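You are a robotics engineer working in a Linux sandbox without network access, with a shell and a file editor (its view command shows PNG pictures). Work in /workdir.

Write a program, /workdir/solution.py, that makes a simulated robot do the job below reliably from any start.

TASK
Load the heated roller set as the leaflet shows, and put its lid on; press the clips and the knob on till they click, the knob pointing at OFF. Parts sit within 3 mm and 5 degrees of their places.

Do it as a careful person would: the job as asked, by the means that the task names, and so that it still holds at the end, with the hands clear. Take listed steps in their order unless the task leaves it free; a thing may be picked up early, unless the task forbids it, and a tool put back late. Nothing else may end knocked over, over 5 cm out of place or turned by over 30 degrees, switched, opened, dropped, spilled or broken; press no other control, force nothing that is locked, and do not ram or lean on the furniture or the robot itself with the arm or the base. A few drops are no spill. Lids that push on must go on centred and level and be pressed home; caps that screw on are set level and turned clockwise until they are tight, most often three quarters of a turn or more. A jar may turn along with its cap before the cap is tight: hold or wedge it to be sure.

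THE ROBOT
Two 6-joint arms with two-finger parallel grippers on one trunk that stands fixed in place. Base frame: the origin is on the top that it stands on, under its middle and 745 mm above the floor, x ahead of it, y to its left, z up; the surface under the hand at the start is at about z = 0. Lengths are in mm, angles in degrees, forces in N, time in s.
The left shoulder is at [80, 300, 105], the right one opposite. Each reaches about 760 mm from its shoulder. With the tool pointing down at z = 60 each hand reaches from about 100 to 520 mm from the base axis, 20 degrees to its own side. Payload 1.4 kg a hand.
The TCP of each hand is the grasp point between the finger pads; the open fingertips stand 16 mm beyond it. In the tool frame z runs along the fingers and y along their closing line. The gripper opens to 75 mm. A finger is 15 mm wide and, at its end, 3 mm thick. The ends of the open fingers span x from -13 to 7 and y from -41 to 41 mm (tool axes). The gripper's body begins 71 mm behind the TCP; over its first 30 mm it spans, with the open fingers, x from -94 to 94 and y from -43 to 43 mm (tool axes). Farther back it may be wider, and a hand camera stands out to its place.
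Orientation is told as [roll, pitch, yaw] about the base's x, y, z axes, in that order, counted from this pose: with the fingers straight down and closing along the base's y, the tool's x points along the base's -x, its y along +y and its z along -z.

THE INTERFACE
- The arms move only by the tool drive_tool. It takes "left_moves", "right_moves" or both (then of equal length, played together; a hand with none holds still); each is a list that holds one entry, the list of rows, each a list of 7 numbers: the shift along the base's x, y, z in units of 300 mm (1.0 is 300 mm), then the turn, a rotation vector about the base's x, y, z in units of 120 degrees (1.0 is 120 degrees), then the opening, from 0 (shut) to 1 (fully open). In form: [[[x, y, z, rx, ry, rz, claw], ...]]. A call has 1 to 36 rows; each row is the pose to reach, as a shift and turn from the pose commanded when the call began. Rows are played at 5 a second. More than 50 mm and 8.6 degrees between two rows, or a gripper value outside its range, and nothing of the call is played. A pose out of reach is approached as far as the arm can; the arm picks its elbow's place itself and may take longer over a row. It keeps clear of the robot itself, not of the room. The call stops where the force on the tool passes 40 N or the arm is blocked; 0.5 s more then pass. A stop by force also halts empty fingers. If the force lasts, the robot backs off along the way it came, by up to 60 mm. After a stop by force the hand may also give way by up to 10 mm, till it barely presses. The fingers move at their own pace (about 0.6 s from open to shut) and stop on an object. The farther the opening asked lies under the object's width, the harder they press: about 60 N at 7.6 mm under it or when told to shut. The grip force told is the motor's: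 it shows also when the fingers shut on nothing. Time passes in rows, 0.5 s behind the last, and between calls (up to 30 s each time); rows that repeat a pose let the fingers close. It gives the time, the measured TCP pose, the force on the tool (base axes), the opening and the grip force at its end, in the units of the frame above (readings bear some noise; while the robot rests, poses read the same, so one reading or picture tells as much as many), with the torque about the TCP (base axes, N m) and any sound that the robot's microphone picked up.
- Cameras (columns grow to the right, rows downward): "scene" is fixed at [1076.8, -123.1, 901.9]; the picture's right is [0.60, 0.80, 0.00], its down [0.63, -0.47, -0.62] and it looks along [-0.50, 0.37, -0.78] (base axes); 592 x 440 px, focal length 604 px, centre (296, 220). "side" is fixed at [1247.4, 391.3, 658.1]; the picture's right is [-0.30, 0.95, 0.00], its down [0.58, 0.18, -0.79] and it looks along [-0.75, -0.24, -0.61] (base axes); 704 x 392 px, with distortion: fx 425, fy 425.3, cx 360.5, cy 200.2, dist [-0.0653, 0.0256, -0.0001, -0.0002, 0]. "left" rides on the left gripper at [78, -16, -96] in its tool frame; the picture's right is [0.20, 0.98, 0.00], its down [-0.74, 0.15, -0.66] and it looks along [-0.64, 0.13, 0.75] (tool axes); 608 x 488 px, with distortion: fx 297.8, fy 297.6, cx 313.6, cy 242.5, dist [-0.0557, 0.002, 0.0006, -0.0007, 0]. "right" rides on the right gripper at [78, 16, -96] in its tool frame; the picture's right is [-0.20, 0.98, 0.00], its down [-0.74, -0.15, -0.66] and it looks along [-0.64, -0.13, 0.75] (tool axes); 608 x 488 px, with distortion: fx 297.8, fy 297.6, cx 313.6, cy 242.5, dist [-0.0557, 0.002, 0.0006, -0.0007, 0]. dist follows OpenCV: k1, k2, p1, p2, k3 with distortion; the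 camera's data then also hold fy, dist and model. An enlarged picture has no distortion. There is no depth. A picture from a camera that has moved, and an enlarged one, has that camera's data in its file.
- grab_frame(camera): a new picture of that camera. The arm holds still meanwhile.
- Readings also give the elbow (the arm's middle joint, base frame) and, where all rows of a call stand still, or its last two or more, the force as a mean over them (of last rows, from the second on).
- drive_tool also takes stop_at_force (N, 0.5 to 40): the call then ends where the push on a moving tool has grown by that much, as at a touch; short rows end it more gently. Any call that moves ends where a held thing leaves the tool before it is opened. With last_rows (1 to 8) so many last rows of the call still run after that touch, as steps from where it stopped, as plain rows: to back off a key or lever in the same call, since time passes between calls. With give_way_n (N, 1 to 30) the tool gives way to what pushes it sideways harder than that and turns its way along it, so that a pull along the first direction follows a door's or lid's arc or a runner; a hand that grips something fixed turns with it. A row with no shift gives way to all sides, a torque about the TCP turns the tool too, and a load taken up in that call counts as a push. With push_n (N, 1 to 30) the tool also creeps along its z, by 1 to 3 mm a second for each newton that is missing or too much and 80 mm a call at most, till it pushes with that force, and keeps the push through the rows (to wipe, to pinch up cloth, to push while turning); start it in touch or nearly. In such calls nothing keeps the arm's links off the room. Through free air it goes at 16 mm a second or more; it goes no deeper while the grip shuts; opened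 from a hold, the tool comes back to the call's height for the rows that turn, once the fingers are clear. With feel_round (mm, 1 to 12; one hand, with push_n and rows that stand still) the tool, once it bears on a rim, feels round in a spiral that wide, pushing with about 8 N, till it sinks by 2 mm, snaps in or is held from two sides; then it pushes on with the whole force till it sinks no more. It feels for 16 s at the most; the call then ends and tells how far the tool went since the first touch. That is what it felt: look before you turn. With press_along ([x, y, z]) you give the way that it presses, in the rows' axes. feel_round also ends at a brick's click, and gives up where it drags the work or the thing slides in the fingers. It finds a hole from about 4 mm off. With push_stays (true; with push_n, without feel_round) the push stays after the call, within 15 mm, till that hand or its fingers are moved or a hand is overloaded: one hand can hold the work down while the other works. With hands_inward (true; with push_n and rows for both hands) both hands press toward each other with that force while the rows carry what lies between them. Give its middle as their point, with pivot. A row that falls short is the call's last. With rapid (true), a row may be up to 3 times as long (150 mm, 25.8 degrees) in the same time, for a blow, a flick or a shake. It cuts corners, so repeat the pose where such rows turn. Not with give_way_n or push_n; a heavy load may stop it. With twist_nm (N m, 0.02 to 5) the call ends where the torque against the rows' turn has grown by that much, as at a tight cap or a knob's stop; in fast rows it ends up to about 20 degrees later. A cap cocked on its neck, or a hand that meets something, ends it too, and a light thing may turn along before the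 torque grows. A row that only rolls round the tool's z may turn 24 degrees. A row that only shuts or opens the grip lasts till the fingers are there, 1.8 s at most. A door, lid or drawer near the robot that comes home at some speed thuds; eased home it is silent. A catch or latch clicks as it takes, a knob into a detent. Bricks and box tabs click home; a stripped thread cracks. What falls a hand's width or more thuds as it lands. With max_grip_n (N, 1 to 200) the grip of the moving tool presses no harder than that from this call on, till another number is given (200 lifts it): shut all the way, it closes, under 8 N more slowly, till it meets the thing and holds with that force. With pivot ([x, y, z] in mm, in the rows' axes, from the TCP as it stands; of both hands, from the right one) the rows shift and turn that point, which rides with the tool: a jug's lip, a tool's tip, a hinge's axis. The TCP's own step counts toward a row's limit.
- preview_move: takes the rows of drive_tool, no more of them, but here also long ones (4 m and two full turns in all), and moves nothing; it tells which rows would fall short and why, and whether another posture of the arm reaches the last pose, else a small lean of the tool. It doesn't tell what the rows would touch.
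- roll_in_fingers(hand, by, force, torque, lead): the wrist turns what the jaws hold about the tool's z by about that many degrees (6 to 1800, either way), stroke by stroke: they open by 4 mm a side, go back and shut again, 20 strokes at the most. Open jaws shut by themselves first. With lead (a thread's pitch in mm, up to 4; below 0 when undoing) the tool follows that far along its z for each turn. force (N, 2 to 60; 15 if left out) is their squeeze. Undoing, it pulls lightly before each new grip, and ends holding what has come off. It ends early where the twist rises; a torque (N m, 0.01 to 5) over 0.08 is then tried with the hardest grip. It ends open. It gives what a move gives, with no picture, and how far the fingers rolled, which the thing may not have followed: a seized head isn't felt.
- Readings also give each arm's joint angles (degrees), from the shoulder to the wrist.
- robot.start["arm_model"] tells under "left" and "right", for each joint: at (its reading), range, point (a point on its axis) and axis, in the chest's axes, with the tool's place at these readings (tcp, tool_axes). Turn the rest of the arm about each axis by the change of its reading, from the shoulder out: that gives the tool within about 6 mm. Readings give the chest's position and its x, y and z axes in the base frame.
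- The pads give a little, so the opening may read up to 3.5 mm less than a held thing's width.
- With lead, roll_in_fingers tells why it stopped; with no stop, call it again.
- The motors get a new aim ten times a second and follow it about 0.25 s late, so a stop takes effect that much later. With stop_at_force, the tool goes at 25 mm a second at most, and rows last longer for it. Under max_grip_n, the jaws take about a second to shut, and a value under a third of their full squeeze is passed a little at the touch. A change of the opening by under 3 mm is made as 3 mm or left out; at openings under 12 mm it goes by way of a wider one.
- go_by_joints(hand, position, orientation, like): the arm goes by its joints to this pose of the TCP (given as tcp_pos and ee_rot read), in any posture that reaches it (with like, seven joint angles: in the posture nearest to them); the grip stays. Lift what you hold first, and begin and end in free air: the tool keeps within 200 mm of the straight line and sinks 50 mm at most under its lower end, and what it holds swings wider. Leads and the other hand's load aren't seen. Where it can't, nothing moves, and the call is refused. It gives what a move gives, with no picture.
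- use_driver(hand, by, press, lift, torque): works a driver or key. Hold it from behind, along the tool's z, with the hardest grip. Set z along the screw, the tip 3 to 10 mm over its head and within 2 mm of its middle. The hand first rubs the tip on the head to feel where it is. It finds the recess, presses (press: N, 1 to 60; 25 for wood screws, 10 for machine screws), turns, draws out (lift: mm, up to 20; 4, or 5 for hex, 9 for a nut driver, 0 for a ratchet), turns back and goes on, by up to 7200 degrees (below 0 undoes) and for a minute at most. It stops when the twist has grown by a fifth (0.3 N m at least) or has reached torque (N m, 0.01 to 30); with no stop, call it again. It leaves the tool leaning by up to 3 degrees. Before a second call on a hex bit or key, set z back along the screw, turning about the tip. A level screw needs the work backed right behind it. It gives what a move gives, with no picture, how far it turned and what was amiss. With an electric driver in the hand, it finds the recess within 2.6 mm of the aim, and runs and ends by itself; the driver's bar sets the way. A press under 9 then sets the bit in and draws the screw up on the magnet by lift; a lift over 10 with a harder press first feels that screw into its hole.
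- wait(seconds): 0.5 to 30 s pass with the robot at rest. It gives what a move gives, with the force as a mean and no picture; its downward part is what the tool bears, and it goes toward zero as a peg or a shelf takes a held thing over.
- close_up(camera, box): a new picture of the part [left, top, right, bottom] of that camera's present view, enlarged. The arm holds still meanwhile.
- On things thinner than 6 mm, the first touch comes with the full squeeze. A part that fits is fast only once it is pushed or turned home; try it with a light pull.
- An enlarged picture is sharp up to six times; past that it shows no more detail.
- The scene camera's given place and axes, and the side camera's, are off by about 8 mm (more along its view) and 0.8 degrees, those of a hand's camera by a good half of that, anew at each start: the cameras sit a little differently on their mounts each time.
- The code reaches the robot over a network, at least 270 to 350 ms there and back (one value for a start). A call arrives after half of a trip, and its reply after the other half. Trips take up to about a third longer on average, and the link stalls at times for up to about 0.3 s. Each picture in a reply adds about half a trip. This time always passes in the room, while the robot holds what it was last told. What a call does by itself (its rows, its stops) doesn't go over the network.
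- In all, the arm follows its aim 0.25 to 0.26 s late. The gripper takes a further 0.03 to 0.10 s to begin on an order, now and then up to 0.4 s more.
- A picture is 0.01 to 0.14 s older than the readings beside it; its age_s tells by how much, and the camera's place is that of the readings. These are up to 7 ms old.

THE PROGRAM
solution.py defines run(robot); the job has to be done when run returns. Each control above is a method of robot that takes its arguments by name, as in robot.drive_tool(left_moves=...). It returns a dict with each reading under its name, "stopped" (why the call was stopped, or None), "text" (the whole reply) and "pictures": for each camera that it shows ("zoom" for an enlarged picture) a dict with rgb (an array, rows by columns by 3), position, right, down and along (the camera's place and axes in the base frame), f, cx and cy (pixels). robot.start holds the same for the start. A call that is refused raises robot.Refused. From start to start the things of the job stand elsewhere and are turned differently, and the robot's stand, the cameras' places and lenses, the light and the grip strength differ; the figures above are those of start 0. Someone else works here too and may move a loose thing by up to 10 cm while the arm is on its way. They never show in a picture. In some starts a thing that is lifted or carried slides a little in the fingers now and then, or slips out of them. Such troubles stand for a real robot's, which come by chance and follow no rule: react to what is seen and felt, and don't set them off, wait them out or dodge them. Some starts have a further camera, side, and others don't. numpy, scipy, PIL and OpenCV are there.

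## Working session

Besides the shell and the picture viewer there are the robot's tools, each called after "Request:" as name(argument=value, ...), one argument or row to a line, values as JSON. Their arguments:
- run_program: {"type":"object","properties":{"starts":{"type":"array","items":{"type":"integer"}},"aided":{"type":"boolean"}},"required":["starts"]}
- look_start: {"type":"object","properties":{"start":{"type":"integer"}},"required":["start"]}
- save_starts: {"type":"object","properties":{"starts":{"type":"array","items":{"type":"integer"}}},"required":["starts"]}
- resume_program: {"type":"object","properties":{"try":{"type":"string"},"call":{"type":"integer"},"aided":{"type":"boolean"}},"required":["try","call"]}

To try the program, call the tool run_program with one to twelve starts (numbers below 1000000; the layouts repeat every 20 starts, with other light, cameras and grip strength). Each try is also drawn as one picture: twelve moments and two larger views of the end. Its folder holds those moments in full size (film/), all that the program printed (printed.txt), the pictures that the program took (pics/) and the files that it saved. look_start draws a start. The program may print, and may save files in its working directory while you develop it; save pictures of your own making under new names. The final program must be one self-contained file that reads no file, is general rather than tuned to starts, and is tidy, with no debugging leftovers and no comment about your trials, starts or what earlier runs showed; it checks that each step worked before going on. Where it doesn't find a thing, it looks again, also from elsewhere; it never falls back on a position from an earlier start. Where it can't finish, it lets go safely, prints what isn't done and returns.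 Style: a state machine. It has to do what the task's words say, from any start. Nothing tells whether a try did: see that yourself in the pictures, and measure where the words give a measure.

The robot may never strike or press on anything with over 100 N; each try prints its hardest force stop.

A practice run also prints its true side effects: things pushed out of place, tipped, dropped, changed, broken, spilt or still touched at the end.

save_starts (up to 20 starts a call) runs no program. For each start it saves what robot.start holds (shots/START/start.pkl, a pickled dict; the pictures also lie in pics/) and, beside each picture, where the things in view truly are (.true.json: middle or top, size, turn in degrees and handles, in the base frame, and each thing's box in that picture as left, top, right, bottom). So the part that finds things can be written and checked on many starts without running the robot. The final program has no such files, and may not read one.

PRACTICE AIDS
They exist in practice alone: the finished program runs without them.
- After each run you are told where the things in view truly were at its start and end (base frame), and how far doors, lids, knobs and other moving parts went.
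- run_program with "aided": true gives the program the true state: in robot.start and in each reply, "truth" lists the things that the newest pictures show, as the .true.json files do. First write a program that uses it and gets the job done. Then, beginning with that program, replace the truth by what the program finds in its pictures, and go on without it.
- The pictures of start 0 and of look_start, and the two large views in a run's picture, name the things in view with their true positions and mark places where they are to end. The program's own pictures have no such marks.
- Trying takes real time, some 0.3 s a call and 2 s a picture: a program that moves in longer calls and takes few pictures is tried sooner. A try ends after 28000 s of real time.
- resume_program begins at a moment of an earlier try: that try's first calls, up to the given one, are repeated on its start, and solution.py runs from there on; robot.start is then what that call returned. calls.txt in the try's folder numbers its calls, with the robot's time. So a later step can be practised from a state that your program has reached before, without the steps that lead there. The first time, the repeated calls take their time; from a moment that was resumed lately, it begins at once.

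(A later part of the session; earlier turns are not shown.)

```bash
cd /workdir && cat src/p7_task.py
```

```text
class Job:
    """One part to be put on its seat, which is given in the heater's axes.

    On its way there it may be used for some strokes that draw the lid nearer.
    """

    def __init__(self, make, seat, strokes=0):
        self.make, self.seat, self.strokes = make, Pose(seat), strokes
        self.name = make().name
        self.effort = self.misses = 0


class Loader:
    """The state machine. Each state is a method that returns the next one.

    find_heater -> calibrate -> search, and then for each part:
    choose -> approach -> grasp -> carry -> align -> insert -> release -> (press ->) verify.
    A part that cannot go on as it is held goes from carry to set_down and back to choose.
    The last roller goes from carry to hook and back, till the lid is in reach.
    The lid goes from choose by stretch to grasp, and ends in check_lid.
    A state that is interrupted is followed by recover.
    """

    MAX_EFFORT, TROUBLE_EFFORT = 160, 10
    # Where the camera looks for parts: x, y, heading, lean, distance.
    SPOTS = [(480, 280, -70, 10, 230), (630, 280, -55, 30, 230), (800, 180, -20, 32, 440),
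             (320, 240, -70, 0, 230), (240, 240, -90, 0, 230), (240, 110, -90, 0, 230),
             (330, 110, -70, 0, 230), (450, 40, -40, 20, 230)]

    def __init__(self, robot):
        self.pilot = Pilot(robot)
        self.arm, self.hand, self.heater = self.pilot.arm, self.pilot.hand, self.pilot.heater
        self.things = self.pilot.things
        self.jobs = ([Job(partial(Roller, size), post) for size in range(3)
                      for post in Heater.POSTS[size][::-1]]
                     + [Job(Clip, slot) for slot in Heater.SLOTS]
                     + [Job(Knob, Heater.SPINDLE), Job(Lid, Heater.LID_SEAT)])
        self.jobs[11].strokes = 5
        self.part = self.grasp_pose = None
        self.calibrated = False
        self.searches = self.spin = self.gap = 0

    @property
    def job(self):
        return self.jobs[0]

    @property
    def seat(self):
        return self.heater @ self.job.seat

    @property
    def offset(self):
        """Where the part is, from its seat."""
        return self.seat.local(self.part.place)

    def loose(self, name=None):
        return [thing for thing in self.things if isinstance(thing, Part) and not thing.carrier
                and name in (None, thing.name)]

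    def run(self, state):
        while self.jobs and self.job.effort < self.MAX_EFFORT:
            self.job.effort += 1
            state = self.attempt(state)
        if self.pilot.held:
            self.attempt(self.set_down)
        if self.pilot.held:
            self.attempt(self.put_down)
        self.attempt(self.withdraw)
        if self.jobs:
            print("Not done:", ", ".join(job.name for job in self.jobs))

    def attempt(self, state):
        try:
            return state()
        except (Interrupted, self.pilot.robot.Refused, ValueError, cv2.error) as trouble:
            print(f"{state.__name__}: {trouble}")
            for job in self.jobs[:1]:
                job.effort += self.TROUBLE_EFFORT
            lost = isinstance(trouble, HeaterLost) or not self.calibrated
            return self.find_heater if lost else self.recover

    # Finding things

    def find_heater(self):
        pilot, calibration = self.pilot, self.pilot.calibration
        seated = [thing.hold.place for thing in self.things if thing.carrier is self.heater]
        filled = [[int(any(norm(post - place) < 1 for place in seated)) for post in row]
                  for row in Heater.POSTS]
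        for heading, reach in ((-20, 400), (-20, 340), (5, 400), (-45, 400), (-20, 460)):
            place = pilot.kin.base + turn(2, heading) @ [reach, 0, 240 if seated else 190]
            pilot.go(Pose(place, hand_axes(heading, 22)))
            view, before = pilot.picture(), calibration.x.copy()
            score, calibration.x[calibration.HEATER] = find_heater(view, filled)
            pilot.place_view(view)
            if score > 0.15 and pilot.refit(view, 30):
                if self.heater not in self.things:
                    self.things.append(self.heater)
                return self.recover if self.calibrated else self.calibrate
            calibration.x = before
            pilot.place_view(view)
        raise HeaterLost("the heater is not to be seen")

    def calibrate(self):
        """Looks at the posts from all sides, which shows how hand and camera truly lie."""
        for x, heading, lean, distance in (
                (20, -40, 20, 260), (0, -85, 15, 240), (60, -30, 45, 280), (90, -10, 55, 230),
                (0, 10, 25, 250), (-30, 40, 15, 230), (-70, -10, 5, 230)):
            view = self.pilot.look_at(self.heater.world([x, 0, 50]), heading, lean, distance)
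            self.mind_heater(view)
        self.calibrated = True
        return self.search

    def mind_heater(self, view):
        """Looks at the heater from above if a view should have shown it and did not."""
        if view.heater_due and not view.heater_seen:
            self.check_heater()

    def check_heater(self):
        if not self.pilot.look_at(self.heater.world([10, 0, 50]), -22, 18, 260).heater_seen:
            raise HeaterLost("the heater is not where it was")

    def search(self):
        """Looks over the bench till it has seen all the parts that are still to go on."""
        spots = self.SPOTS
        if self.part:
            spots = sorted(spots, key=lambda spot: norm(self.part.place[:2] - spot[:2]))
        swing = (0, 35, -30)[self.searches % 3]
        self.searches += 1
        for x, y, heading, lean, distance in spots:
            view = self.pilot.look_at(np.array([x, y, 30]), heading + swing, lean + abs(swing) / 3,
                                      distance)
            self.review(view)
            for job in {job.name: job for job in self.missing()}.values():
                self.discover(view, job.make, range(120, 921, 40), range(-40, 381, 40), [MAT])
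            self.mind_heater(view)
            if not self.missing():
                break
        if self.job.make is Lid and self.missing():
            x, y, z = self.seat.place
            view = self.pilot.look_at(self.seat.place + 60 * Z, swing - 20, 20, 330)
            self.discover(view, Lid, [x], [y], [z, z + Roller.HEIGHT])
        if not self.loose(self.job.name):
            raise Interrupted(f"no {self.job.name} was found")
        return self.choose

    def missing(self):
        return [job for job in self.jobs
                if len(self.loose(job.name)) < sum(other.name == job.name for other in self.jobs)]

    def discover(self, view, make, *grid):
        """Adds the parts of one kind that a view shows standing near the places of a grid."""
        probe, found, tiles = make(), [], np.array(list(product(*grid)))
        reach = np.minimum(probe.RANGE, 4 * (view.place[2] - tiles[:, 2] - probe.bounds[1, 2]))
        near = norm(tiles - view.place) < reach
        for tile in tiles[near & view.shows(tiles + probe.bounds.mean(0))]:
            if probe.hunt(view, tile, 20, probe.CELL, probe.TURN_STEP) > 0.2:
                found.append((probe.refine(view, probe.place), probe + 0))
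        for _, pose in sorted(found, key=lambda item: -item[0]):
            part = make()
            part.move_to(pose)
            if all(thing.distances(part.world(part.skin)).min() > -3 for thing in self.things):
                fitting, in_sight = part.fit([view], self.things, reach=0.75 * part.CELL)
                if fitting > 0.7 and in_sight > 0.6:
                    self.things.append(part)

    def locate(self, view, part):
        """Fits a loose part; tells whether it is there, or None if it is hidden."""
        before, standing = part + 0, part.axes[2, 2] > 0.99
        if standing:
            height = MAT if part.place[2] < MAT + 6 else part.place[2]
            part.move_to(Pose([*part.place[:2], height], turn(2, bearing(part.axes[:, 0]))))
        foot = part.place
        fitting, in_sight = part.fit([view], self.things)
        if standing and fitting < 0.85 and in_sight > 0.6:
            first = part + 0
            part.refine(view, foot)
            rival = part.fit([view], self.things)
            if rival[0] > max(fitting + 0.1, 0.68) and rival[1] > 0.6:
                return True
            part.move_to(first)
        if fitting > 0.55 and in_sight > 0.35:
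            return True
        part.move_to(before)
        return False if in_sight > 0.7 and fitting < 0.35 else None

    def review(self, view):
        """Forgets the loose parts that are no longer where they were; tells whether all are."""
        gone = [part for part in self.loose() if norm(part.place - view.place) < part.RANGE - 90
                and self.locate(view, part) is False]
        for part in gone:
            self.things.remove(part)
        return not gone

    def forget(self, why):
        """Drops the part from what is known, so that it is searched for."""
        if self.part in self.things:
            self.things.remove(self.part)
        raise Interrupted(f"the {self.part.name} {why}")

    def confirm(self, view):
        """Makes sure that a view shows the part and its neighbours where they were."""
        if not self.review(view):
            raise Interrupted("things are not where they were")
        if not self.locate(view, self.part):
            self.forget("is not where it was")

    # Fetching a part

    def putting_scores(self, part):
        """How well each of a part's grasps does at the seat, in the best of its like turns."""
        grasps, spins, _ = part.grasps()
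        before = part + 0
        part.move_to(self.seat + -200 * Z)
        scores = self.pilot.rate((self.seat + part.DEPTHS[1] * Z) @ grasps,
                                 part.HOVER + 5 - part.DEPTHS[1], part.width + part.RELEASE)
        part.move_to(before)
        alike = (spins[0][:, None] - spins[0]) % part.SYMMETRY == 0
        return np.where(alike, scores[:, None], -100).max(-1)

    def best_grasp(self, part, putting, gap=16):
        """The score and pose of the best grasp among those with a putting score."""
        grasps, _, drawbacks = part.grasps()
        usable = putting > 0
        grasps = grasps[usable]
        taking = self.pilot.rate(part @ grasps, 38, part.width + gap)
        if not (taking > 0).any():
            return 0, None
        eyes = (part @ grasps + 15 * Z).world(self.pilot.calibration.mount_place)
        hidden = np.any([shaded(other.local(eyes * 0 + part.middle), other.local(eyes),
                                other.solids, 6) for other in self.things if other is not part], 0)
        scores = (taking > 0) * (80 + taking + (putting - drawbacks)[usable] - 10 * hidden)
        return scores.max(), grasps[scores.argmax()]

    def choose(self):
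        """Picks the part and the grasp that leave most room where it lies and where it goes.

        A part that sits badly on the heater comes first.
        """
        parts = self.loose(self.job.name)
        if not parts:
            return self.search
        parts = [part for part in parts if part.place[2] > Heater.DECK - 10] or parts
        direct = self.putting_scores(parts[0])
        for self.gap, putting in product((16, 8), (direct, np.ones_like(direct))):
            choices = [(*self.best_grasp(part, putting, self.gap), part) for part in parts]
            score, self.grasp_pose, self.part = max(choices, key=lambda choice: choice[0])
            if score:
                return self.approach
        if isinstance(self.part, Lid):
            return self.stretch
        self.forget("is out of reach")

    def approach(self):
        pilot, part, planned = self.pilot, self.part, self.part + 0
        self.arm.opening = part.width + self.gap
        pilot.go(part @ self.grasp_pose + 38 * Z)
        self.confirm(pilot.look())
        change = planned.inverse() @ part
        if norm(change.place) > 6 or norm(spin_of(change.axes)) > 8:
            return self.choose
        if self.gap < 16:
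            pilot.settle(part @ self.grasp_pose + 28 * Z, within=1, tries=3)
        pilot.slide(part @ self.grasp_pose)
        if not self.review(pilot.look()):
            raise Interrupted("things are not where they were")
        pilot.settle(part @ self.grasp_pose, within=1.3, tries=3)
        return self.grasp

    # The far lid

    def sight_lid(self):
        """Looks behind the heater for the lid."""
        for heading in (-15, 5, -35):
            known = self.loose(Lid.name)
            spot = known[0].middle if known else self.heater.world([275, 60, 50])
            view = self.pilot.look_at(spot, heading, 36, 380)
            if self.pilot.held:
                self.check_hold(view)
            self.review(view)
            if not self.loose(Lid.name):
                self.discover(view, Lid, *(k + np.arange(-120, 121, 40) for k in spot[:2]), [MAT])
            for lid in self.loose(Lid.name):
                if self.locate(view, lid):
                    return lid
        raise Interrupted("the lid is not to be seen")

    def plan_pinch(self, lid):
        """The best pose for taking the lid's handle by the fingertips, and what it lacks.

        The camera then hangs low before the lid, and needs room beside the heater.
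        """
        pilot = self.pilot
        lean, swing, depth = np.transpose(list(product(range(60, 87, 2), range(-25, 11, 5),
                                                       (11, 8, 5, 2))))
        axes = hand_axes(bearing(lid.place - pilot.kin.base) + swing, lean)
        poses = Pose(lid.world(Lid.NECK * Z) + (depth - Hand.TIP)[:, None] * axes[..., 2], axes)
        q, short = pilot.calibration.solve(poses)
        gone = [part for part in self.loose() if part is not lid]
        room = pilot.room(q, lid.width + 16, loaded=False, without=gone)
        lack = (np.maximum(11 - depth, 0) + 0.7 * np.maximum(40 - q[:, 2], 0)
                + np.maximum(12 - room, 0) + 100 * ((short > 0.1) | (room < 2)))
        best = (lack + 0.03 * abs(swing) + 0.03 * lean).argmin()
        print("pinch", norm((lid.place - pilot.kin.base)[:2]), self.heater.local(lid.place), lean[best], swing[best], depth[best], q[best], room[best], lack[best])
        return poses[best], lack[best]

    def plan_hook(self, lid):
        """The tool pose that lays the held roller beside the lid's handle, and the stroke.

        The stroke goes sideways and as far inward as the slanted roller can draw the handle.
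        """
        pilot, roller = self.pilot, self.part
        inward, aside, _ = self.heater.world(Lid.PARKING) - lid.place
        aside = aside if aside > max(10, -inward) else -50
        stroke = np.array([np.clip(inward, -0.45 * abs(aside), 0), aside, 0])
        skew, slope, roll, overlap = np.transpose(list(product(
            (0, 6, 12), (0, 8, 16, 24), range(0, 360, 10), (16, 11, 6))))
        push = bearing(stroke) - np.sign(aside) * skew
        axes = turn(2, push - np.sign(aside) * 90) @ turn(1, slope - 90) @ turn(2, roll)
        feet = (lid.world(Lid.NECK * Z) - (24 + roller.radius) * turn(2, push)[..., 0]
                - overlap[:, None] * axes[..., 2])
        poses = Pose(feet, axes) @ roller.hold.inverse()
        stroke += 10 * stroke / norm(stroke)
        (q, short), (end, end_short) = (pilot.calibration.solve(poses + k * stroke) for k in (0, 1))
        fine = np.flatnonzero(np.maximum(short, end_short) < 0.1)
        if not len(fine):
            return None, None
        room = np.minimum(pilot.room(q[fine]), pilot.room(end[fine], without=[lid]))
        scores = (np.interp(room, (0, 6, 14), (-60, -5, 0)) + 0.6 * np.minimum(q[fine, 2], 44)
                  + (0.8 * overlap - 0.4 * skew - 0.1 * slope)[fine])
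        best = fine[scores.argmax()]
        print("hook", stroke, skew[best], slope[best], overlap[best], q[best], room[scores.argmax()])
        return (poses[best], stroke) if room[scores.argmax()] > 2 else (None, None)

    def hook(self):
        """Draws the lid into easy reach by its handle, with the last roller as a hook."""
        pilot = self.pilot
        self.job.strokes -= 1
        lid = self.sight_lid()
        pose, stroke = self.plan_hook(lid) if self.plan_pinch(lid)[1] > 5 else (None, None)
        if pose is None:
            self.job.strokes = 0
            return self.carry
        pilot.go(pose + 8 * Z)
        pose = pose + -3 * Z
        pilot.settle(pose, self.part.hold.place, within=2.5, tries=3, height=1)
        print("hooked", (self.hand @ self.part.hold).place - (pose @ self.part.hold).place)
        pilot.slide(pose + stroke, speed=6)
        print("swept", (self.hand @ self.part.hold).place - (pose @ self.part.hold).place - stroke)
        way = stroke / norm(stroke)
        lid.place = lid.place + stroke - 10 * way
        pilot.slide(self.hand + (5 * Z - 10 * way))
        pilot.rise(135)
        return self.carry

    def stretch(self):
        """Reaches for a far lid. If it is too far, the last roller comes off to hook it anew."""
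        pilot = self.pilot
        lid = self.part = self.sight_lid()
        pose, lack = self.plan_pinch(lid)
        if lack > 50:
            roller = [thing for thing in self.things if isinstance(thing, Roller)][-1]
            self.jobs.insert(0, Job(partial(Roller, roller.colour), roller.hold.place, 4))
            roller.attach(None)
            self.jobs[1].effort += 3 * self.TROUBLE_EFFORT
            return self.choose
        self.arm.opening = lid.width + 16
        pilot.travel(pilot.calibration.solve(pose)[0] - 18 * SHOULDER + 38 * WRIST)
        self.confirm(pilot.look())
        pose, lack = self.plan_pinch(lid)
        if lack > 50:
            return self.stretch
        pilot.go(pose + 14 * Z)
        if pilot.settle(pose, Hand.TIP * Z, within=3, tries=6, height=0.8) > 6:
            raise Interrupted("the hand does not come to its place")
        print("pinched", self.hand.world(Hand.TIP * Z) - pose.world(Hand.TIP * Z))
        return self.grasp

    # Carrying a part

    def grasp(self):
        pilot, part = self.pilot, self.part
        pilot.grip(0)
        if not part.width - 9 < self.arm.width < part.width + 4:
            raise Interrupted(f"the fingers did not close on the {part.name}")
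        part.squeeze(self.hand)
        self.arm.payload = part.weight
        pilot.slide(self.hand + 25 * Z)
        return self.carry

    def check_hold(self, view):
        """Measures how the part lies between the fingers, taking it as unmoved if that fits."""
        part, best = self.part, 0.4
        if self.arm.width < part.width - 9:
            raise Interrupted(f"the {part.name} slipped out")
        if part.bounds[1, 2] < 40:
            view = self.pilot.picture(part.middle, 28)
        before, found = part + 0, None
        for spread, reach in (([1.5, 0.7, 1.5, 0.6, 1.2, part.TWIST], 3),
                              ([6, 1.5, 6, 1, 10, 3 * part.TWIST], 10)):
            fitting, _ = part.fit([view], self.things, np.array(spread), self.hand.axes, reach)
            if fitting > best + 0.15:
                best, found = fitting, part + 0
            part.move_to(before)
        if found:
            part.move_to(found)
            part.attach(self.hand)
        elif not isinstance(part, Lid):
            raise Interrupted(f"the {part.name} is not between the fingers as it should be")

    def rests(self):
        """Where the part may be set down: the lid across the rollers, all else on the bench."""
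        if isinstance(self.part, Lid):
            place = Heater.LID_SEAT + [0, -6, Roller.HEIGHT]
            return self.heater @ Pose([place, place], turn(2, [90, -90]))
        spots = np.array(list(product(range(215, 381, 33), range(50, 300, 33), range(0, 360, 20))))
        return Pose(spots * [1, 1, 0] + MAT * Z, turn(2, spots[:, 2]))

    def set_down(self):
        """Puts the part down near the robot, to take it anew from there."""
        pilot, part, rests = self.pilot, self.part, self.rests()
        scores = pilot.rate(rests @ part.hold.inverse() + 14 * Z, 30, part.width + 16, loaded=True)
        putting, held = self.putting_scores(part), part + 0
        for i in np.argsort(-scores)[:(scores > 0).sum()]:
            part.move_to(rests[i])
            score = self.best_grasp(part, putting)[0]
            part.move_to(held)
            if score:
                return self.lower(rests[i])
        raise Interrupted(f"there is no room to set the {part.name} down")

    def lower(self, rest):
        pilot, part = self.pilot, self.part
        pose = rest @ part.hold.inverse()
        pilot.go(pose + 20 * Z)
        pilot.settle(pose + 10 * Z, part.hold.place, 2, 2, part.LEVER)
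        pilot.slide(pose + -1 * Z, speed=6)
        self.let_go(16)
        part.move_to(Pose([*part.place[:2], rest.place[2]], turn(2, bearing(part.axes[:, 0]))))
        self.back_off()
        self.review(pilot.look_at(part.middle, bearing(part.place - pilot.kin.base), 0, 280))
        return self.choose

    def let_go(self, gap):
        if self.arm.payload:
            self.arm.payload = 0.0
            self.pilot.drive([self.arm.q])
        self.part.attach(None)
        self.pilot.grip(self.arm.width + gap + 1.5)

    def back_off(self):
        self.pilot.rise(self.part.place[2] + self.part.bounds[1, 2] + 15)

    # Putting it on

    def tool_for(self, height, spin_by=None):
        """The tool pose that holds the part upright at a height over its seat.

        After each miss it lies a little farther aside, on a spiral.
        """
        axes = turn(2, self.spin if spin_by is None else spin_by)
        aside = 1.1 * np.sqrt(self.job.misses % 9) * turn(2, 137.5 * self.job.misses) @ X
        return self.seat @ Pose(aside + height * Z, axes) @ self.part.hold.inverse()

    def settle_at(self, height, within, tries):
        part = self.part
        return self.pilot.settle(self.tool_for(height), part.hold.place, within, tries, part.LEVER)

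    def carry(self):
        pilot, part = self.pilot, self.part
        spins = np.arange(0, 360, part.SYMMETRY)
        scores = pilot.rate(self.tool_for(part.DEPTHS[1], spins), part.HOVER - part.DEPTHS[1],
                            part.width + part.RELEASE)
        if scores.max() < 0:
            return self.set_down
        if self.job.strokes:
            return self.hook
        self.spin = spins[scores.argmax()]
        if not isinstance(part, Lid):
            over = self.tool_for(part.HOVER + 16)
            back = over.axes[:, 2] * [1, 1, 0]
            pilot.go(over + -100 * back * norm(back))
            view = pilot.look()
            self.check_hold(view)
            self.mind_heater(view)
        return self.align

    def align(self):
        pilot, part = self.pilot, self.part
        pilot.go(self.tool_for(part.HOVER))
        self.check_hold(pilot.look())
        for height in part.STOPS:
            self.settle_at(self.offset[2] - 4, 2, 2)
            pilot.slide(self.tool_for(height))
            if self.offset[2] > height + 9:
                return self.release
            self.check_hold(pilot.look())
        if self.settle_at(part.ENTRY + 3.5, 0.45 + 0.45 * part.LEVER, 5) > 2 + 2 * part.LEVER:
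            raise Interrupted("the hand does not come to its place")
        return self.insert

    def insert(self):
        pilot, part = self.pilot, self.part
        self.arm.clicked = False
        heights = np.arange(part.DEPTHS[0], part.DEPTHS[1] + 1, 2.0)
        roomy = pilot.rate(self.tool_for(0) + heights[:, None] * Z, 0, part.width + part.RELEASE)
        self.settle_at(part.ENTRY - 5, 0, 1)
        pilot.slide(self.tool_for(min(heights[roomy > 0], default=heights[-1])), speed=8)
        pilot.calibration.doubt_heater(0.3)
        print("inserted", self.offset, min(heights[roomy > 0], default=heights[-1]))
        if isinstance(part, Lid):
            return self.release
        if self.offset[2] > part.ENGAGED or norm(self.offset[:2]) > 9:
            self.job.misses += 1
            pilot.slide(self.hand + (part.HOVER - self.offset[2]) * Z)
            if self.job.misses % 3 == 0:
                self.check_heater()
                return self.carry
            return self.align
        if isinstance(part, Knob):
            self.push_home(self.hand + (1 - self.offset[2]) * Z)
        return self.release

    def push_home(self, pose):
        """Presses toward a pose, harder and harder and rocking at last, till it clicks."""
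        for force, rock in ((12, 0), (22, 0), (31, 0), (38, 0), (38, 2), (38, -2), (43, 0)):
            q = self.pilot.calibration.solve(pose @ Pose(axes=turn(1, rock)))[0]
            if self.arm.clicked or self.arm.follow([q], -force * Z):
                break
            self.pilot.sync(); print('pushed', force, self.arm.force, self.hand.place - pose.place, self.arm.clicked)
        self.pilot.drive([self.arm.q])

    def release(self):
        part = self.part
        self.let_go(part.RELEASE)
        if isinstance(part, Lid):
            self.back_off()
            return self.check_lid
        part.move_to(self.seat)
        part.attach(self.heater)
        self.back_off()
        return self.press if part.CLICKS and not self.arm.clicked else self.verify

    def press(self):
        """Takes the part anew, with the hand nearly upright, and presses it home."""
        pilot, part = self.pilot, self.part
        self.arm.opening = part.width + 6
        pilot.go(self.seat @ part.PRESS + 22 * Z)
        pilot.look()
        if not self.is_seated(pilot.picture(part.middle, 35), 6):
            return self.verify
        pose = self.seat @ part.PRESS
        pilot.settle(pose + 15 * Z, within=0.9, tries=3)
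        pilot.slide(pose, speed=6)
        if self.hand.place[2] > pose.place[2] + 7:
            raise Interrupted(f"a finger landed on the {part.name}")
        pilot.grip(0)
        if abs(self.arm.width - part.width) > 5:
            raise Interrupted(f"the fingers did not close on the {part.name}")
        self.push_home(pose)
        if not self.arm.clicked:
            raise Interrupted(f"the {part.name} did not click")
        return self.release

    def is_seated(self, view, within=4):
        """Whether a view shows the part on its seat, give or take some mm."""
        part = self.part
        part.move_to(self.seat)
        fitting, in_sight = part.fit([view], self.things, np.array([1.5, 1.5, 4, 1.5, 1.5, 3]))
        swing = norm(spin_of(self.seat.axes.T @ part.axes))
        print("seated", part.name, round(fitting, 2), round(in_sight, 2), self.offset, spin_of(self.seat.axes.T @ part.axes))
        return fitting > 0.55 and in_sight > 0.3 and abs(self.offset).max() < within and swing < 8

    def verify(self):
        """Looks whether the part sits on its seat; one that sits askew is taken anew."""
        pilot, part, views = self.pilot, self.part, []
        for heading in (None, -50, 10, -20):
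            pilot.sync()
            view = pilot.look() if heading is None else pilot.look_at(part.middle, heading, 20, 180)
            views.append(pilot.picture(part.middle, 28) if isinstance(part, Knob) else view)
            if self.is_seated(views[-1], 4 if self.arm.clicked or not part.CLICKS else 6):
                return self.press if part.CLICKS and not self.arm.clicked else self.next_job
        part.attach(None)
        for rise in (0, 10, 20):
            part.move_to(self.seat + rise * Z)
            fitting, in_sight = part.fit(views[1:], self.things, np.array([5, 5, 6, 10, 10, 10]),
                                         reach=10)
            if fitting > 0.7 and in_sight > 0.8:
                return self.choose
        self.forget("is not on its seat")

    def check_lid(self):
        """Measures from two sides how the lid sits; unless it sits well it is taken anew."""
        pilot, lid = self.pilot, self.part
        views = [pilot.look_at(self.seat.place + 50 * Z, heading, 15, 300) for heading in (-70, 20)]
        for view in views:
            self.locate(view, lid)
        fitting, _ = lid.fit(views, self.things, np.array([4, 4, 4, 2, 2, 3]))
        print("lid", fitting, self.offset, spin_of(self.seat.axes.T @ lid.axes))
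        if fitting < 0.55:
            self.forget("is not where it was let go")
        if self.offset[2] > 2.2 or lid.axes[2, 2] < np.cos(np.radians(1.5)):
            return self.choose
        lid.move_to(Pose([*lid.place[:2], Heater.DECK], turn(2, bearing(lid.axes[:, 0]))))
        lid.fit(views, self.things, np.array([3, 3, 0.5, 0.15, 0.15, 2]))
        print("lid level", self.offset, spin_of(self.seat.axes.T @ lid.axes))
        if norm(self.offset[:2]) > (2 if self.job.effort < self.MAX_EFFORT / 2 else 2.8):
            return self.choose
        return self.next_job

    def next_job(self):
        self.jobs.pop(0)
        self.part = None
        return self.choose

    # Troubles and the end

    def recover(self):
        pilot, part = self.pilot, self.part
        if pilot.held and self.arm.width > part.width - 9:
            pilot.rise(130)
            return self.carry
        if pilot.held:
            self.things.remove(part)
        self.arm.payload = 0.0
        pilot.grip(max(self.arm.opening, self.arm.width + 6))
        pilot.rise(135)
        return self.verify if part in self.things and part.carrier else self.search

    def put_down(self):
        self.pilot.sink()
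        self.let_go(16)

    def withdraw(self):
        self.pilot.grip(max(self.arm.opening, self.arm.width + 6))
        self.pilot.rise(170)
        self.pilot.go(Pose(self.pilot.kin.base + [300, 0, 220], hand_axes(-10, 15)))


def run(robot):
    loader = Loader(robot)
    loader.run(loader.find_heater)
```

```bash
cd /workdir && cat src/p1_kin.py src/p2_arm.py src/p6_pilot.py
```

```text
"""Loads the heated roller set with the left arm: rollers, clips, knob, lid.

Lengths are in mm, angles in degrees and forces in N.
"""
from functools import cached_property, partial
from itertools import product

import cv2
import numpy as np
from scipy.spatial.transform import Rotation

X, Y, Z = np.eye(3)
SHOULDER, WRIST = np.eye(6)[[1, 3]]


def turn(axis, degrees):
    """Rotation matrices about the x, y or z axis (0, 1, 2)."""
    angle = np.radians(degrees)
    i, j = (axis + 1) % 3, (axis + 2) % 3
    m = np.zeros(np.shape(angle) + (3, 3))
    m[..., axis, axis] = 1
    m[..., i, i] = m[..., j, j] = np.cos(angle)
    m[..., j, i] = np.sin(angle)
    m[..., i, j] = -np.sin(angle)
    return m


def spin(vector):
    """Rotation matrix of a rotation vector."""
    return cv2.Rodrigues(np.radians(np.asarray(vector, float)))[0]


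def spin_of(matrix):
    return Rotation.from_matrix(matrix).as_rotvec(degrees=True)


def hand_axes(heading, lean, roll=0.0):
    """Tool axes with the fingers leaning toward a heading and the camera under them."""
    return turn(2, heading) @ turn(1, 180 - np.asarray(lean, float)) @ turn(2, roll)


def bearing(vector):
    return np.degrees(np.arctan2(vector[1], vector[0]))


def wrap(degrees, period=360):
    return (degrees + period / 2) % period - period / 2


def norm(vectors):
    return np.linalg.norm(vectors, axis=-1)


class Kinematics:
    """Closed-form kinematics of the left arm, measured off the robot's own model."""

    USED = [0, 1, 3, 4, 5, 6]
    MASSES = np.array([1.2, 1.0, 0.45, 1.1])

    def __init__(self, start):
        model = start["arm_model"]["left"]
        at = np.array(model["at"])[self.USED]
        chest = np.array(start["chest position"])
        points = np.array(model["point"])[self.USED] + chest
        self.limits = np.array(model["range"])[self.USED] + [3, -3]
        self.base = points[0] * [1, 1, 0]
        flat = (points - self.base) @ turn(2, -at[0])
        self.shoulder = flat[1] * [1, 0, 1]
        upper, fore, wrist = np.diff(flat[1:5], axis=0)
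        self.bend = bearing(fore[[2, 0]]) - at[1] - at[2]
        along = turn(1, at[1:4].sum())[:, 2]
        self.links = np.array([norm(upper), norm(fore), wrist @ along])
        pivot = self.base + turn(2, -at[0]) @ (flat[3] + self.links[2] * along)
        self.tool = np.array(model["tool_axes"]) @ (np.array(model["tcp"]) + chest - pivot)
        self.limits[2, 0] = 5 - self.bend

    def chain(self, q):
        """The six joints' points and axes, and the tool's place and axes."""
        yaw = turn(2, -q[..., 0])
        pitch = np.cumsum(q[..., 1:4], -1) + [0, self.bend, 0]
        steps = self.links[:, None] * turn(1, pitch)[..., 2]
        flat = np.concatenate([0 * steps[..., :1, :], np.cumsum(steps, -2)], -2) + self.shoulder
        joints = self.base + flat @ np.swapaxes(yaw, -1, -2)
        wrist = yaw @ turn(1, pitch[..., 2])
        axes = wrist @ turn(0, 90 - q[..., 4]) @ turn(2, -q[..., 5])
        side = yaw[..., 1]
        lines = np.stack([-yaw[..., 2], side, side, side, -wrist[..., 0], -axes[..., 2]], -2)
        points = joints[..., [0, 0, 1, 2, 3, 3], :]
        points[..., 0, :] = self.base
        return points, lines, joints[..., 3, :] + axes @ self.tool, axes

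    def pose(self, q):
        return self.chain(q)[2:]

    def jacobian(self, q, point=None):
        """Shift of a point on the tool, and the tool's turn, for a degree of each joint."""
        points, lines, place, _ = self.chain(q)
        point = place if point is None else point
        return np.vstack([np.radians(np.cross(lines, point - points)).T, lines.T])

    def weight(self, q):
        """The torque of the arm's own weight about each joint, in N m."""
        points, lines, _, axes = self.chain(q)
        middles = np.stack([points[..., 1:3, :].mean(-2), points[..., 2:4, :].mean(-2),
                            points[..., 4, :], points[..., 4, :] + 40 * axes[..., 2]], -2)
        arms = middles[..., None, :, :] - points[..., :, None, :]
        levers = (np.cross(arms, -Z) * lines[..., :, None, :]).sum(-1)
        carried = np.arange(4) >= np.array([0, 0, 1, 2, 3, 3])[:, None]
        return 0.00981 * (levers * carried) @ self.MASSES

    def solve(self, place, axes, margin=0):
        """Joint angles for tool poses, and by how much (mm or degrees) each is out of reach."""
        pivot = place - axes @ self.tool - self.base
        yaw = -np.degrees(np.arctan2(pivot[..., 1], pivot[..., 0]))
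        m = turn(2, yaw) @ axes
        pitch = np.degrees(np.arctan2(m[..., 0, 2], m[..., 2, 2]))
        pitch = wrap(pitch - 150) + 150
        upper, fore, wrist = self.links
        out = norm(pivot[..., :2]) - self.shoulder[0] - wrist * np.sin(np.radians(pitch))
        up = pivot[..., 2] - self.shoulder[2] - wrist * np.cos(np.radians(pitch))
        span = np.hypot(out, up)
        elbow = np.arccos(np.clip((span ** 2 - upper ** 2 - fore ** 2) / (2 * upper * fore), -1, 1))
        elbow = np.maximum(elbow, np.radians(self.limits[2, 0] + self.bend + margin))
        reached = np.array([fore * np.sin(elbow), upper + fore * np.cos(elbow)])
        shoulder = np.degrees(np.arctan2(out, up) - np.arctan2(*reached))
        elbow = np.degrees(elbow) - self.bend
        q = np.stack([yaw, shoulder, elbow, pitch - shoulder - elbow,
                      90 + np.degrees(np.arcsin(np.clip(m[..., 1, 2], -1, 1))),
                      -np.degrees(np.arctan2(m[..., 1, 0], m[..., 1, 1]))], -1)
        kept = np.clip(q, *self.limits.T)
        return kept, abs(span - np.hypot(*reached)) + abs(q - kept).max(-1)


class Interrupted(Exception):
    """A step did not go as planned; the state machine decides what comes next."""


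class HeaterLost(Interrupted):
    """The heater is not where it was."""


class Arm:
    """Drives the soft joints, adding to each aim what friction will take off it.

    All joint angles here are readings, not true angles.
    """

    STIFFNESS = np.radians([80, 80, 80, 10, 10, 10])
    FRICTION = np.array([[0.6, 0.25, 0.05, 1.0, 1.1, 0.8], [0.6, 0.75, 0.5, 1.0, 1.1, 0.8]])
    FRICTION_PER_LOAD = np.array([0, 0.13, 0.15, 0.2, 0.2, 0.2])
    SCATTER = np.array([0.07, 0.2, 0.35, 0.25, 0.12, 0.13])
    LAG_ROWS = np.array([0.3, 0.3, 0.3, 0.7, 0.7, 0.7])
    MAX_OPENING = 75.0

    def __init__(self, robot):
        self.robot = robot
        self.kin = Kinematics(robot.start)
        self.friction = self.FRICTION.copy()
        self.opening, self.payload = self.MAX_OPENING, 0.0
        self.clicked = False
        self.read(robot.start)
        self.aim = self.q
        self.aim_known = False

    def read(self, reply):
        self.width = reply["left_gripper_width"]
        self.force = np.array(reply["left_contact_force"])
        self.reply = reply
        self.clicked |= any(word in str(reply.get("heard")) for word in ("snap", "click"))
        rough = np.array(reply["left_joint angles"])[self.kin.USED]
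        self.q = self.sharpen(rough, reply["left_tcp_pos"], self.kin.pose(rough)[1], 1.0)

    def sharpen(self, q, place, axes, trust):
        """Joint angles near q that fit a reported tool pose."""
        for _ in range(2):
            now, now_axes = self.kin.pose(q)
            scale = np.repeat([0.3, 1 / trust], 3)
            jacobian = self.kin.jacobian(q) * scale[:, None]
            miss = np.r_[place - now, spin_of(axes @ now_axes.T)] * scale
            q = q + np.linalg.solve(jacobian.T @ jacobian + 0.3 * np.eye(6), jacobian.T @ miss)
        return q

    def strides(self, path, shift):
        """The length of each step of a joint path in rows that shift the tool so far at most."""
        places, axes = self.kin.pose(path)
        swings = norm(spin_of(axes[1:] @ np.swapaxes(axes[:-1], 1, 2)))
        return np.maximum(norm(np.diff(places, axis=0)) / shift, swings / 7.2)

    def send(self, aims):
        """Plays joint aims as rows; returns why the arm was stopped, if it was."""
        rows = [self.aim]
        for aim in np.clip(aims, *self.kin.limits.T):
            parts = int(10.6 * self.strides(np.linspace(rows[-1], aim, 13), 42).max()) + 1
            rows += list(np.linspace(rows[-1], aim, parts + 1)[1:])
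        for first in range(1, len(rows), 36):
            chunk = np.array(rows[first:first + 36])
            origin, origin_axes = self.kin.pose(self.aim)
            places, axes = self.kin.pose(chunk)
            table = np.c_[(places - origin) / 300, spin_of(axes @ origin_axes.T) / 120,
                          np.full(len(chunk), self.opening / self.MAX_OPENING)]
            self.read(self.robot.drive_tool(left_moves=[table.tolist()]))
            self.aim = chunk[-1]
            if self.reply["stopped"] or "out of reach" in self.reply["text"]:
                self.aim, self.aim_known = self.q, False
                return self.reply["stopped"] or "a pose was out of reach"
        return None

    def anchor(self, q):
        """Goes to q by an absolute order, after which the aim is known again."""
        place, axes = self.kin.pose(q)
        angles = Rotation.from_matrix(axes @ turn(1, 180)).as_euler("xyz", degrees=True)
        self.read(self.robot.go_by_joints(hand="left", position=place.tolist(),
                                          orientation=angles.tolist()))
        self.aim, self.aim_known = q, True

    def load(self):
        """The torque that the arm's weight and the motors leave on each joint's friction."""
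        return self.kin.weight(self.q) - self.STIFFNESS * (self.aim - self.q)

    def offsets(self, q, ways, push):
        """What to add to the aim for joints to slide their ways (0: to rest) and to push."""
        grown = self.FRICTION_PER_LOAD * abs(self.kin.weight(q))
        rising, falling = self.friction[0] + grown, self.friction[1] + grown
        points, lines, place, _ = self.kin.chain(q)
        torque = np.cross(lines, place[..., None, :] - points) @ (push + self.payload * Z) / 1000
        return (rising - falling) / 2 + ways * (rising + falling) / 2 + torque / self.STIFFNESS

    def follow(self, path, push=0 * Z, learn=False):
        """Follows joint angles, one row each, and comes to rest with the joints unstrained.

        In free air it may learn from how far each joint fell short.
        """
        path = np.vstack([self.q, path])
        steps = np.diff(path, axis=0)
        way, run, ways = np.zeros(6), np.zeros(6), []
        for step in steps:
            run = np.where(step * run > 0, run + step, step)
            way = np.where(abs(run) > 0.05, np.sign(run), way)
            ways.append(way)
        leads = self.LAG_ROWS * (steps[1:] + steps[:-1]) / 2
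        rows = np.vstack([path[0], path[1:-1] + leads, [path[-1]] * 4])
        ways = np.array([ways[0], *ways, way, way, 0 * way])
        stopped = self.send(rows + self.offsets(rows, ways, push))
        if learn and not stopped:
            joints = np.flatnonzero(abs(run) > (0.05 if len(steps) == 1 else 1))
            short = np.clip((path[-1] - self.q) * way, -0.6, 0.6)
            stuck = (self.q - path[0]) * way < 0.04
            gain = np.where(stuck, 1, 0.35 if len(steps) == 1 else 0.15)
            self.friction[(way[joints] < 0).astype(int), joints] += (gain * short)[joints]
            self.friction = np.clip(self.friction, self.FRICTION - 0.7, self.FRICTION + 0.9)
        return stopped

    def paced(self, path, speed, ease=False):
        """Resamples a dense joint path into rows, at a tool speed in mm a row."""
        total = np.r_[0, np.cumsum(self.strides(path, speed) + 1e-6)]
        shares = np.ones(int(np.ceil(total[-1] + ease)))
        if ease:
            shares[-2:] = [0.65, 0.3][-len(shares):]
        marks = np.cumsum(shares) / shares.sum() * total[-1]
        return np.stack([np.interp(marks, total, joint) for joint in path.T], -1)

    def grip(self, opening):
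        self.opening = float(np.clip(opening, 0, self.MAX_OPENING))
        self.send([self.aim])


class Hand(Pose):
    """The gripper's shape in tool axes, and its true pose."""

    # Sections through a finger: z, least x, greatest x, thickness.
    FINGER = np.array([[16, -5, 5, 3], [11, -9, 6, 4], [6, -13, 6.5, 5.2], [-4, -22, 8, 7.7],
                       [-15, -31, 9.5, 10.5], [-28, -41, 11, 14], [-42, -52, 13, 17.5],
                       [-62, -90, 16, 23]])
    TIP = 16.0
    LENS, CAMERA = np.array([-0.64, 0.13, 0.75]), np.array([86, -17.5, -105])

    def finger(self, opening, side):
        return np.array([[[x, side * (opening / 2 + y), z] for y in (0, thickness)
                          for x in np.linspace(least, most, 4)]
                         for z, least, most, thickness in self.FINGER])

    def outlines(self, opening):
        """Convex bodies that hide the scene from the hand's camera."""
        fingers = [self.finger(opening, side) for side in (-1, 1)]
        body = np.array(list(product((-90, 18), (-62, 62), (-60, -90))))
        pieces = [finger[span] for finger in fingers for span in (slice(0, 4), slice(3, 8))]
        return [self.world(piece.reshape(-1, 3)) for piece in pieces + [body]]

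    def spheres(self, opening):
        """Middles, radii, and how much a millimetre of room counts at each."""
        fingers = np.concatenate([self.finger(opening, side) for side in (-1, 1)], 1)
        body = product(np.linspace(-90, 12, 5), np.linspace(-40, 40, 5), (-70, -100))
        cube = np.array(list(product((-11, 0, 11), repeat=3))) @ turn(1, -40).T
        stalk = np.linspace([-5, 0, -125], self.CAMERA, 7)
        groups = [(fingers[:5].reshape(-1, 3), 0, 4), (fingers[5:].reshape(-1, 3), 0, 1),
                  (list(body), 4, 1), (self.CAMERA + cube, 4, 1), (stalk, 7, 1),
                  ([[-44, 0, -125]], 32, 1), ([[-44, 0, -166]], 36, 1)]
        return np.array([[*middle, radius, worth] for middles, radius, worth in groups
                         for middle in middles])


class Pilot:
    """Moves the hand among the things in true poses, and looks at them."""

    ROOM_WANTED = 15.0
    JOINT_SETS = np.array(list(product((0, 1), repeat=6)))

    def __init__(self, robot):
        self.robot, self.arm, self.hand, self.heater = robot, Arm(robot), Hand(), Heater()
        self.kin = self.arm.kin
        self.calibration = Calibration(self.kin, robot.start, self.heater)
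        self.bench = Thing([box((-500, 1500), (-900, 900), (-100, MAT)),
                            box((-200, 75), (-300, 300), (0, 110)), cylinder(0, 0, 55, (0, 900)),
                            cylinder(*self.kin.base[:2], 76, (0, 150))])
        self.leaflet = Thing([box((-185, 260), (-400, -120), (0, 110)),
                              box((-185, 260), (-400, -160), (110, 350))])
        self.leaflet.attach(self.heater)
        self.things = []
        self.sync()

    @property
    def held(self):
        return [thing for thing in self.things if thing.carrier is self.hand]

    def sync(self):
        """Brings the hand and all that is carried up to date."""
        self.hand.move_to(self.calibration.tool(self.arm.q, self.arm.load()))
        for thing in self.things + [self.leaflet]:
            if thing.carrier:
                thing.move_to(thing.carrier @ thing.hold)

    def picture(self, point=None, half=0):
        """The whole view of the hand's camera, or so many mm round a point, enlarged."""
        lens = self.robot.start["pictures"]["left"]
        size = np.array(lens["rgb"].shape[1::-1])
        middle = span = size / 2
        if half:
            x, y, depth = self.calibration.camera(self.hand).local(point)
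            span = span * np.clip(lens["f"] * half / depth / span[1], 0.2, 1)
            middle = np.array([lens["cx"], lens["cy"]]) + lens["f"] * np.array([x, y]) / depth
            middle = np.clip(middle, span, size - span)
        frame = np.r_[middle - span, middle + span].astype(int).tolist()
        picture = self.robot.close_up(camera="left", box=frame)["pictures"]["zoom"]
        self.arm.q = self.arm.sharpen(self.arm.q, *self.calibration.reported_tool(picture), 0.05)
        view = View(picture, self.arm.q, self.arm.load(), self.arm.width)
        self.calibration.travel(view.q)
        self.place_view(view)
        return view

    def place_view(self, view):
        self.calibration.place_view(view)
        self.sync()
        view.mask(self.hand.outlines(view.width))

    def look(self):
        """Takes a picture and, where it shows the heater, corrects the calibration by it."""
        view, calibration = self.picture(), self.calibration
        view.heater_due = len(landmarks(self.heater, view, self.things)[0]) > 70
        view.heater_seen = calibration.update(view, self.things, widest=8)
        if view.heater_due and not view.heater_seen:
            view.heater_seen = self.refit(view, 4, farthest=10)
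        self.place_view(view)
        return view

    def refit(self, view, doubt, farthest=np.inf):
        """Fits the heater anew, as if it might have shifted by some mm; tells whether it fits."""
        calibration = self.calibration
        state, cov, before = calibration.x.copy(), calibration.cov.copy(), self.heater.place
        calibration.doubt_heater(doubt)
        fits = calibration.update(view, self.things, align_colours(calibration, view, self.things))
        fits = fits and norm(self.heater.place - before) < farthest
        if not fits:
            calibration.x, calibration.cov = state, cov
        self.place_view(view)
        return fits

    def shape(self, q, opening, loaded):
        """The spheres of the hand, the forearm and, if loaded, what is held, at joint angles."""
        spheres = self.hand.spheres(opening)
        for thing in self.held if loaded else []:
            skin = thing.hold.world(thing.skin)
            spheres = np.vstack([spheres, np.c_[skin, np.tile([0, 1.5], (len(skin), 1))]])
        tool = self.calibration.tool(q)
        middles = tool.place[:, None] + spheres[:, :3] @ np.swapaxes(tool.axes, 1, 2)
        joints, lines = self.kin.chain(q)[:2]
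        motor = joints[:, 4:5] + 45 * lines[:, 4:5]
        forearm = np.linspace(joints[:, 3], joints[:, 2], 4, axis=1)
        return (np.concatenate([middles, motor, forearm], 1),
                np.r_[spheres[:, 3], 34, 42, 36, 36, 45], np.r_[spheres[:, 4], np.ones(5)])

    def room(self, q, opening=None, loaded=True, without=()):
        """How far the hand keeps from everything at each row of joint angles, 30 at the most."""
        middles, radii, worth = self.shape(q, self.arm.width if opening is None else opening, loaded)
        shoulder, elbow = np.moveaxis(self.kin.chain(q)[0][:, None, 1:3], 2, 0)
        along = ((middles - shoulder) * (elbow - shoulder)).sum(-1) / self.kin.links[0] ** 2
        gaps = norm(middles - shoulder - np.clip(along, 0, 1)[..., None] * (elbow - shoulder)) - 35
        gaps[:, -4:] = 80
        for thing in [self.bench, self.leaflet] + self.things:
            if thing.carrier is not self.hand and thing not in without:
                local = thing.local(middles)
                outside = np.maximum(thing.bounds[0] - local, local - thing.bounds[1]).max(-1)
                near = outside < radii + 30 / worth
                gaps[near] = np.minimum(gaps[near], distances(local[near], thing.solids))
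        return np.minimum(((gaps - radii) * worth).min(1), 30)

    def ease(self, q):
        """How comfortable postures are: nothing for a straight wrist and a bent elbow."""
        return -(0.05 * abs(q[..., 4] - 90) + 0.03 * abs(q[..., 5])
                 + 0.5 * np.maximum(0, 48 - q[..., 2]))

    def rate(self, poses, rise, opening, loaded=False):
        """Scores poses that the hand comes down to from a rise above; below 0 is no good."""
        (low, short), (high, high_short) = (self.calibration.solve(poses + up * Z)
                                            for up in (0, rise))
        fine = (np.maximum(short, high_short) < 0.1) & (np.minimum(low, high)[..., 2] > 34)
        scores = np.full(fine.shape, -100.0)
        if fine.any():
            room = np.minimum(*(self.room(q[fine], opening, loaded) for q in (low, high)))
            comfort = np.minimum(self.ease(low[fine]), self.ease(high[fine]))
            scores[fine] = np.where(room > 4, np.minimum(room, 22) + 30 + comfort, room - 5)
        return scores

    def drive(self, rows, push=0 * Z, learn=False):
        stopped = self.arm.follow(rows, push, learn)
        self.sync()
        if stopped:
            raise Interrupted(f"the arm was stopped: {stopped}")

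    def raised(self, q, level):
        """A path up from q, till the hand and what it holds are above a level.

        It is straight, unless that is out of reach; then the arm rises by its shoulder.
        """
        middles, radii, _ = self.shape(q[None], self.arm.width, True)
        rises = np.linspace(0, max(0, level - (middles[0, :, 2] - radii).min()), 8)[:, None]
        path = self.calibration.solve(self.calibration.tool(q) + rises * Z)[0]
        return path if path[-1, 2] > 26 else q - rises / 10 * SHOULDER

    def rise(self, level, speed=14):
        self.drive(self.arm.paced(self.raised(self.arm.q, level), speed))

    def is_clear(self, path):
        """Whether a path has the room wanted, or gains it quickly from its ends."""
        room = self.room(path)
        gone = np.r_[0, np.cumsum(norm(np.diff(self.kin.pose(path)[0], axis=0)))]
        wanted = np.minimum(np.minimum(room[0] + 0.4 * gone, room[-1] + 0.4 * (gone[-1] - gone)),
                            self.ROOM_WANTED)
        return (room > wanted - 1).all()

    def travel(self, goal):
        """Goes to joint angles: up as far as needed, across, and down."""
        if not self.arm.aim_known:
            self.rise(135)
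            self.arm.anchor(self.arm.q)
        home = self.calibration.solve(Pose(self.kin.base + [310, -70, 250], hand_axes(-13, 35)))[0]
        for by_home, level in product((0, 1), (0, 65, 95, 135, 175)):
            up, down = self.raised(self.arm.q, level), self.raised(goal, level)[::-1]
            stops = [up[-1]] + [home] * by_home + [down[0]]
            across = np.vstack([np.linspace(a, b, int(abs(b - a).max() / 3) + 3)
                                for a, b in zip(stops, stops[1:])])
            upright = all(self.room(leg).min() > min(self.room(leg[[end]])[0], 5) - 2
                          for leg, end in ((up, 0), (down, -1)))
            if upright and self.is_clear(across):
                rows = [self.arm.paced(leg, speed, ease=True)
                        for leg, speed in ((up, 25), (across, 40), (down, 22))
                        if abs(leg[-1] - leg[0]).max() > 0.3]
                return self.drive(np.vstack(rows + [goal]), learn=not self.arm.payload)
        raise Interrupted("there is no clear way")

    def go(self, pose):
        self.travel(self.calibration.solve(pose)[0])

    def slide(self, pose, speed=12, push=0 * Z):
        """Goes straight to a pose."""
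        now, shares = self.calibration.tool(self.arm.q), np.linspace(0, 1, 8)[:, None]
        swings = Rotation.from_rotvec(shares * spin_of(pose.axes @ now.axes.T), degrees=True)
        line = Pose(now.place + shares * (pose.place - now.place), swings.as_matrix() @ now.axes)
        self.drive(self.arm.paced(self.calibration.solve(line)[0], speed, ease=True), push)

    def settle(self, pose, point=0 * Z, within=0.6, tries=5, lever=0.35, height=0.35):
        """Brings a point on the tool to its place for a pose, by as few joints as will do.

        Gives by how much it is still off.
        """
        care = np.array([1, 1, height, 0.35, 0.35, lever])

        def miss(now):
            return care * np.r_[pose.world(point) - now.world(point),
                                spin_of(pose.axes @ now.axes.T)]

        for left in range(tries, -1, -1):
            off = norm(miss(self.hand)[[0, 1, 2, 5]])
            if off < within or not left:
                return off
            now = self.calibration.tool(self.arm.q)
            true = self.arm.q + self.calibration.joint_error(self.kin.weight(self.arm.q))
            moves = care[:, None] * self.kin.jacobian(true, now.world(point))
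            moves = moves * self.JOINT_SETS[:, None]
            back = np.swapaxes(moves, 1, 2)
            steps = np.linalg.solve(back @ moves + 0.1 * np.eye(6), back @ miss(now)[:, None])
            scatter = norm(norm(back) * self.arm.SCATTER)
            costs = (norm(miss(now) - (moves @ steps)[..., 0]) ** 2 + 0.3 * scatter ** 2
                     + 0.1 * norm(steps[..., 0]) ** 2)
            self.drive([self.arm.q + steps[costs[1:].argmin() + 1, :, 0]], learn=tries > 1)

    def sink(self):
        """Goes down till what is held rests on something."""
        start = self.hand + 0
        for depth in range(10, int(start.place[2]), 10):
            self.slide(start + -depth * Z, speed=6)
            if self.hand.place[2] > start.place[2] - depth + 7:
                break

    def grip(self, opening):
        self.arm.grip(opening)
        self.sync()

    def look_at(self, target, heading, lean, distance=230):
        """Looks at a point, as nearly from a heading, lean and distance as reach and room allow."""
        changes = np.array(list(product(range(-60, 61, 15), range(-24, 41, 8), (-40, 0, 40, 90))))
        axes = hand_axes(heading + changes[:, 0], lean + changes[:, 1])
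        sight = turn(1, 20) @ self.hand.LENS
        spots = self.calibration.mount_place + (distance + changes[:, 2:]) * sight
        q, short = self.calibration.solve(Pose(target - (axes @ spots[..., None])[..., 0], axes))
        order = [i for i in np.argsort(norm(changes / [20, 8, 45])) if short[i] < 0.1]
        for first in range(0, len(order), 30):
            batch = q[order[first:first + 30]]
            roomy = batch[self.room(batch) > 22]
            if len(roomy):
                self.travel(roomy[0])
                break
        return self.look()
```

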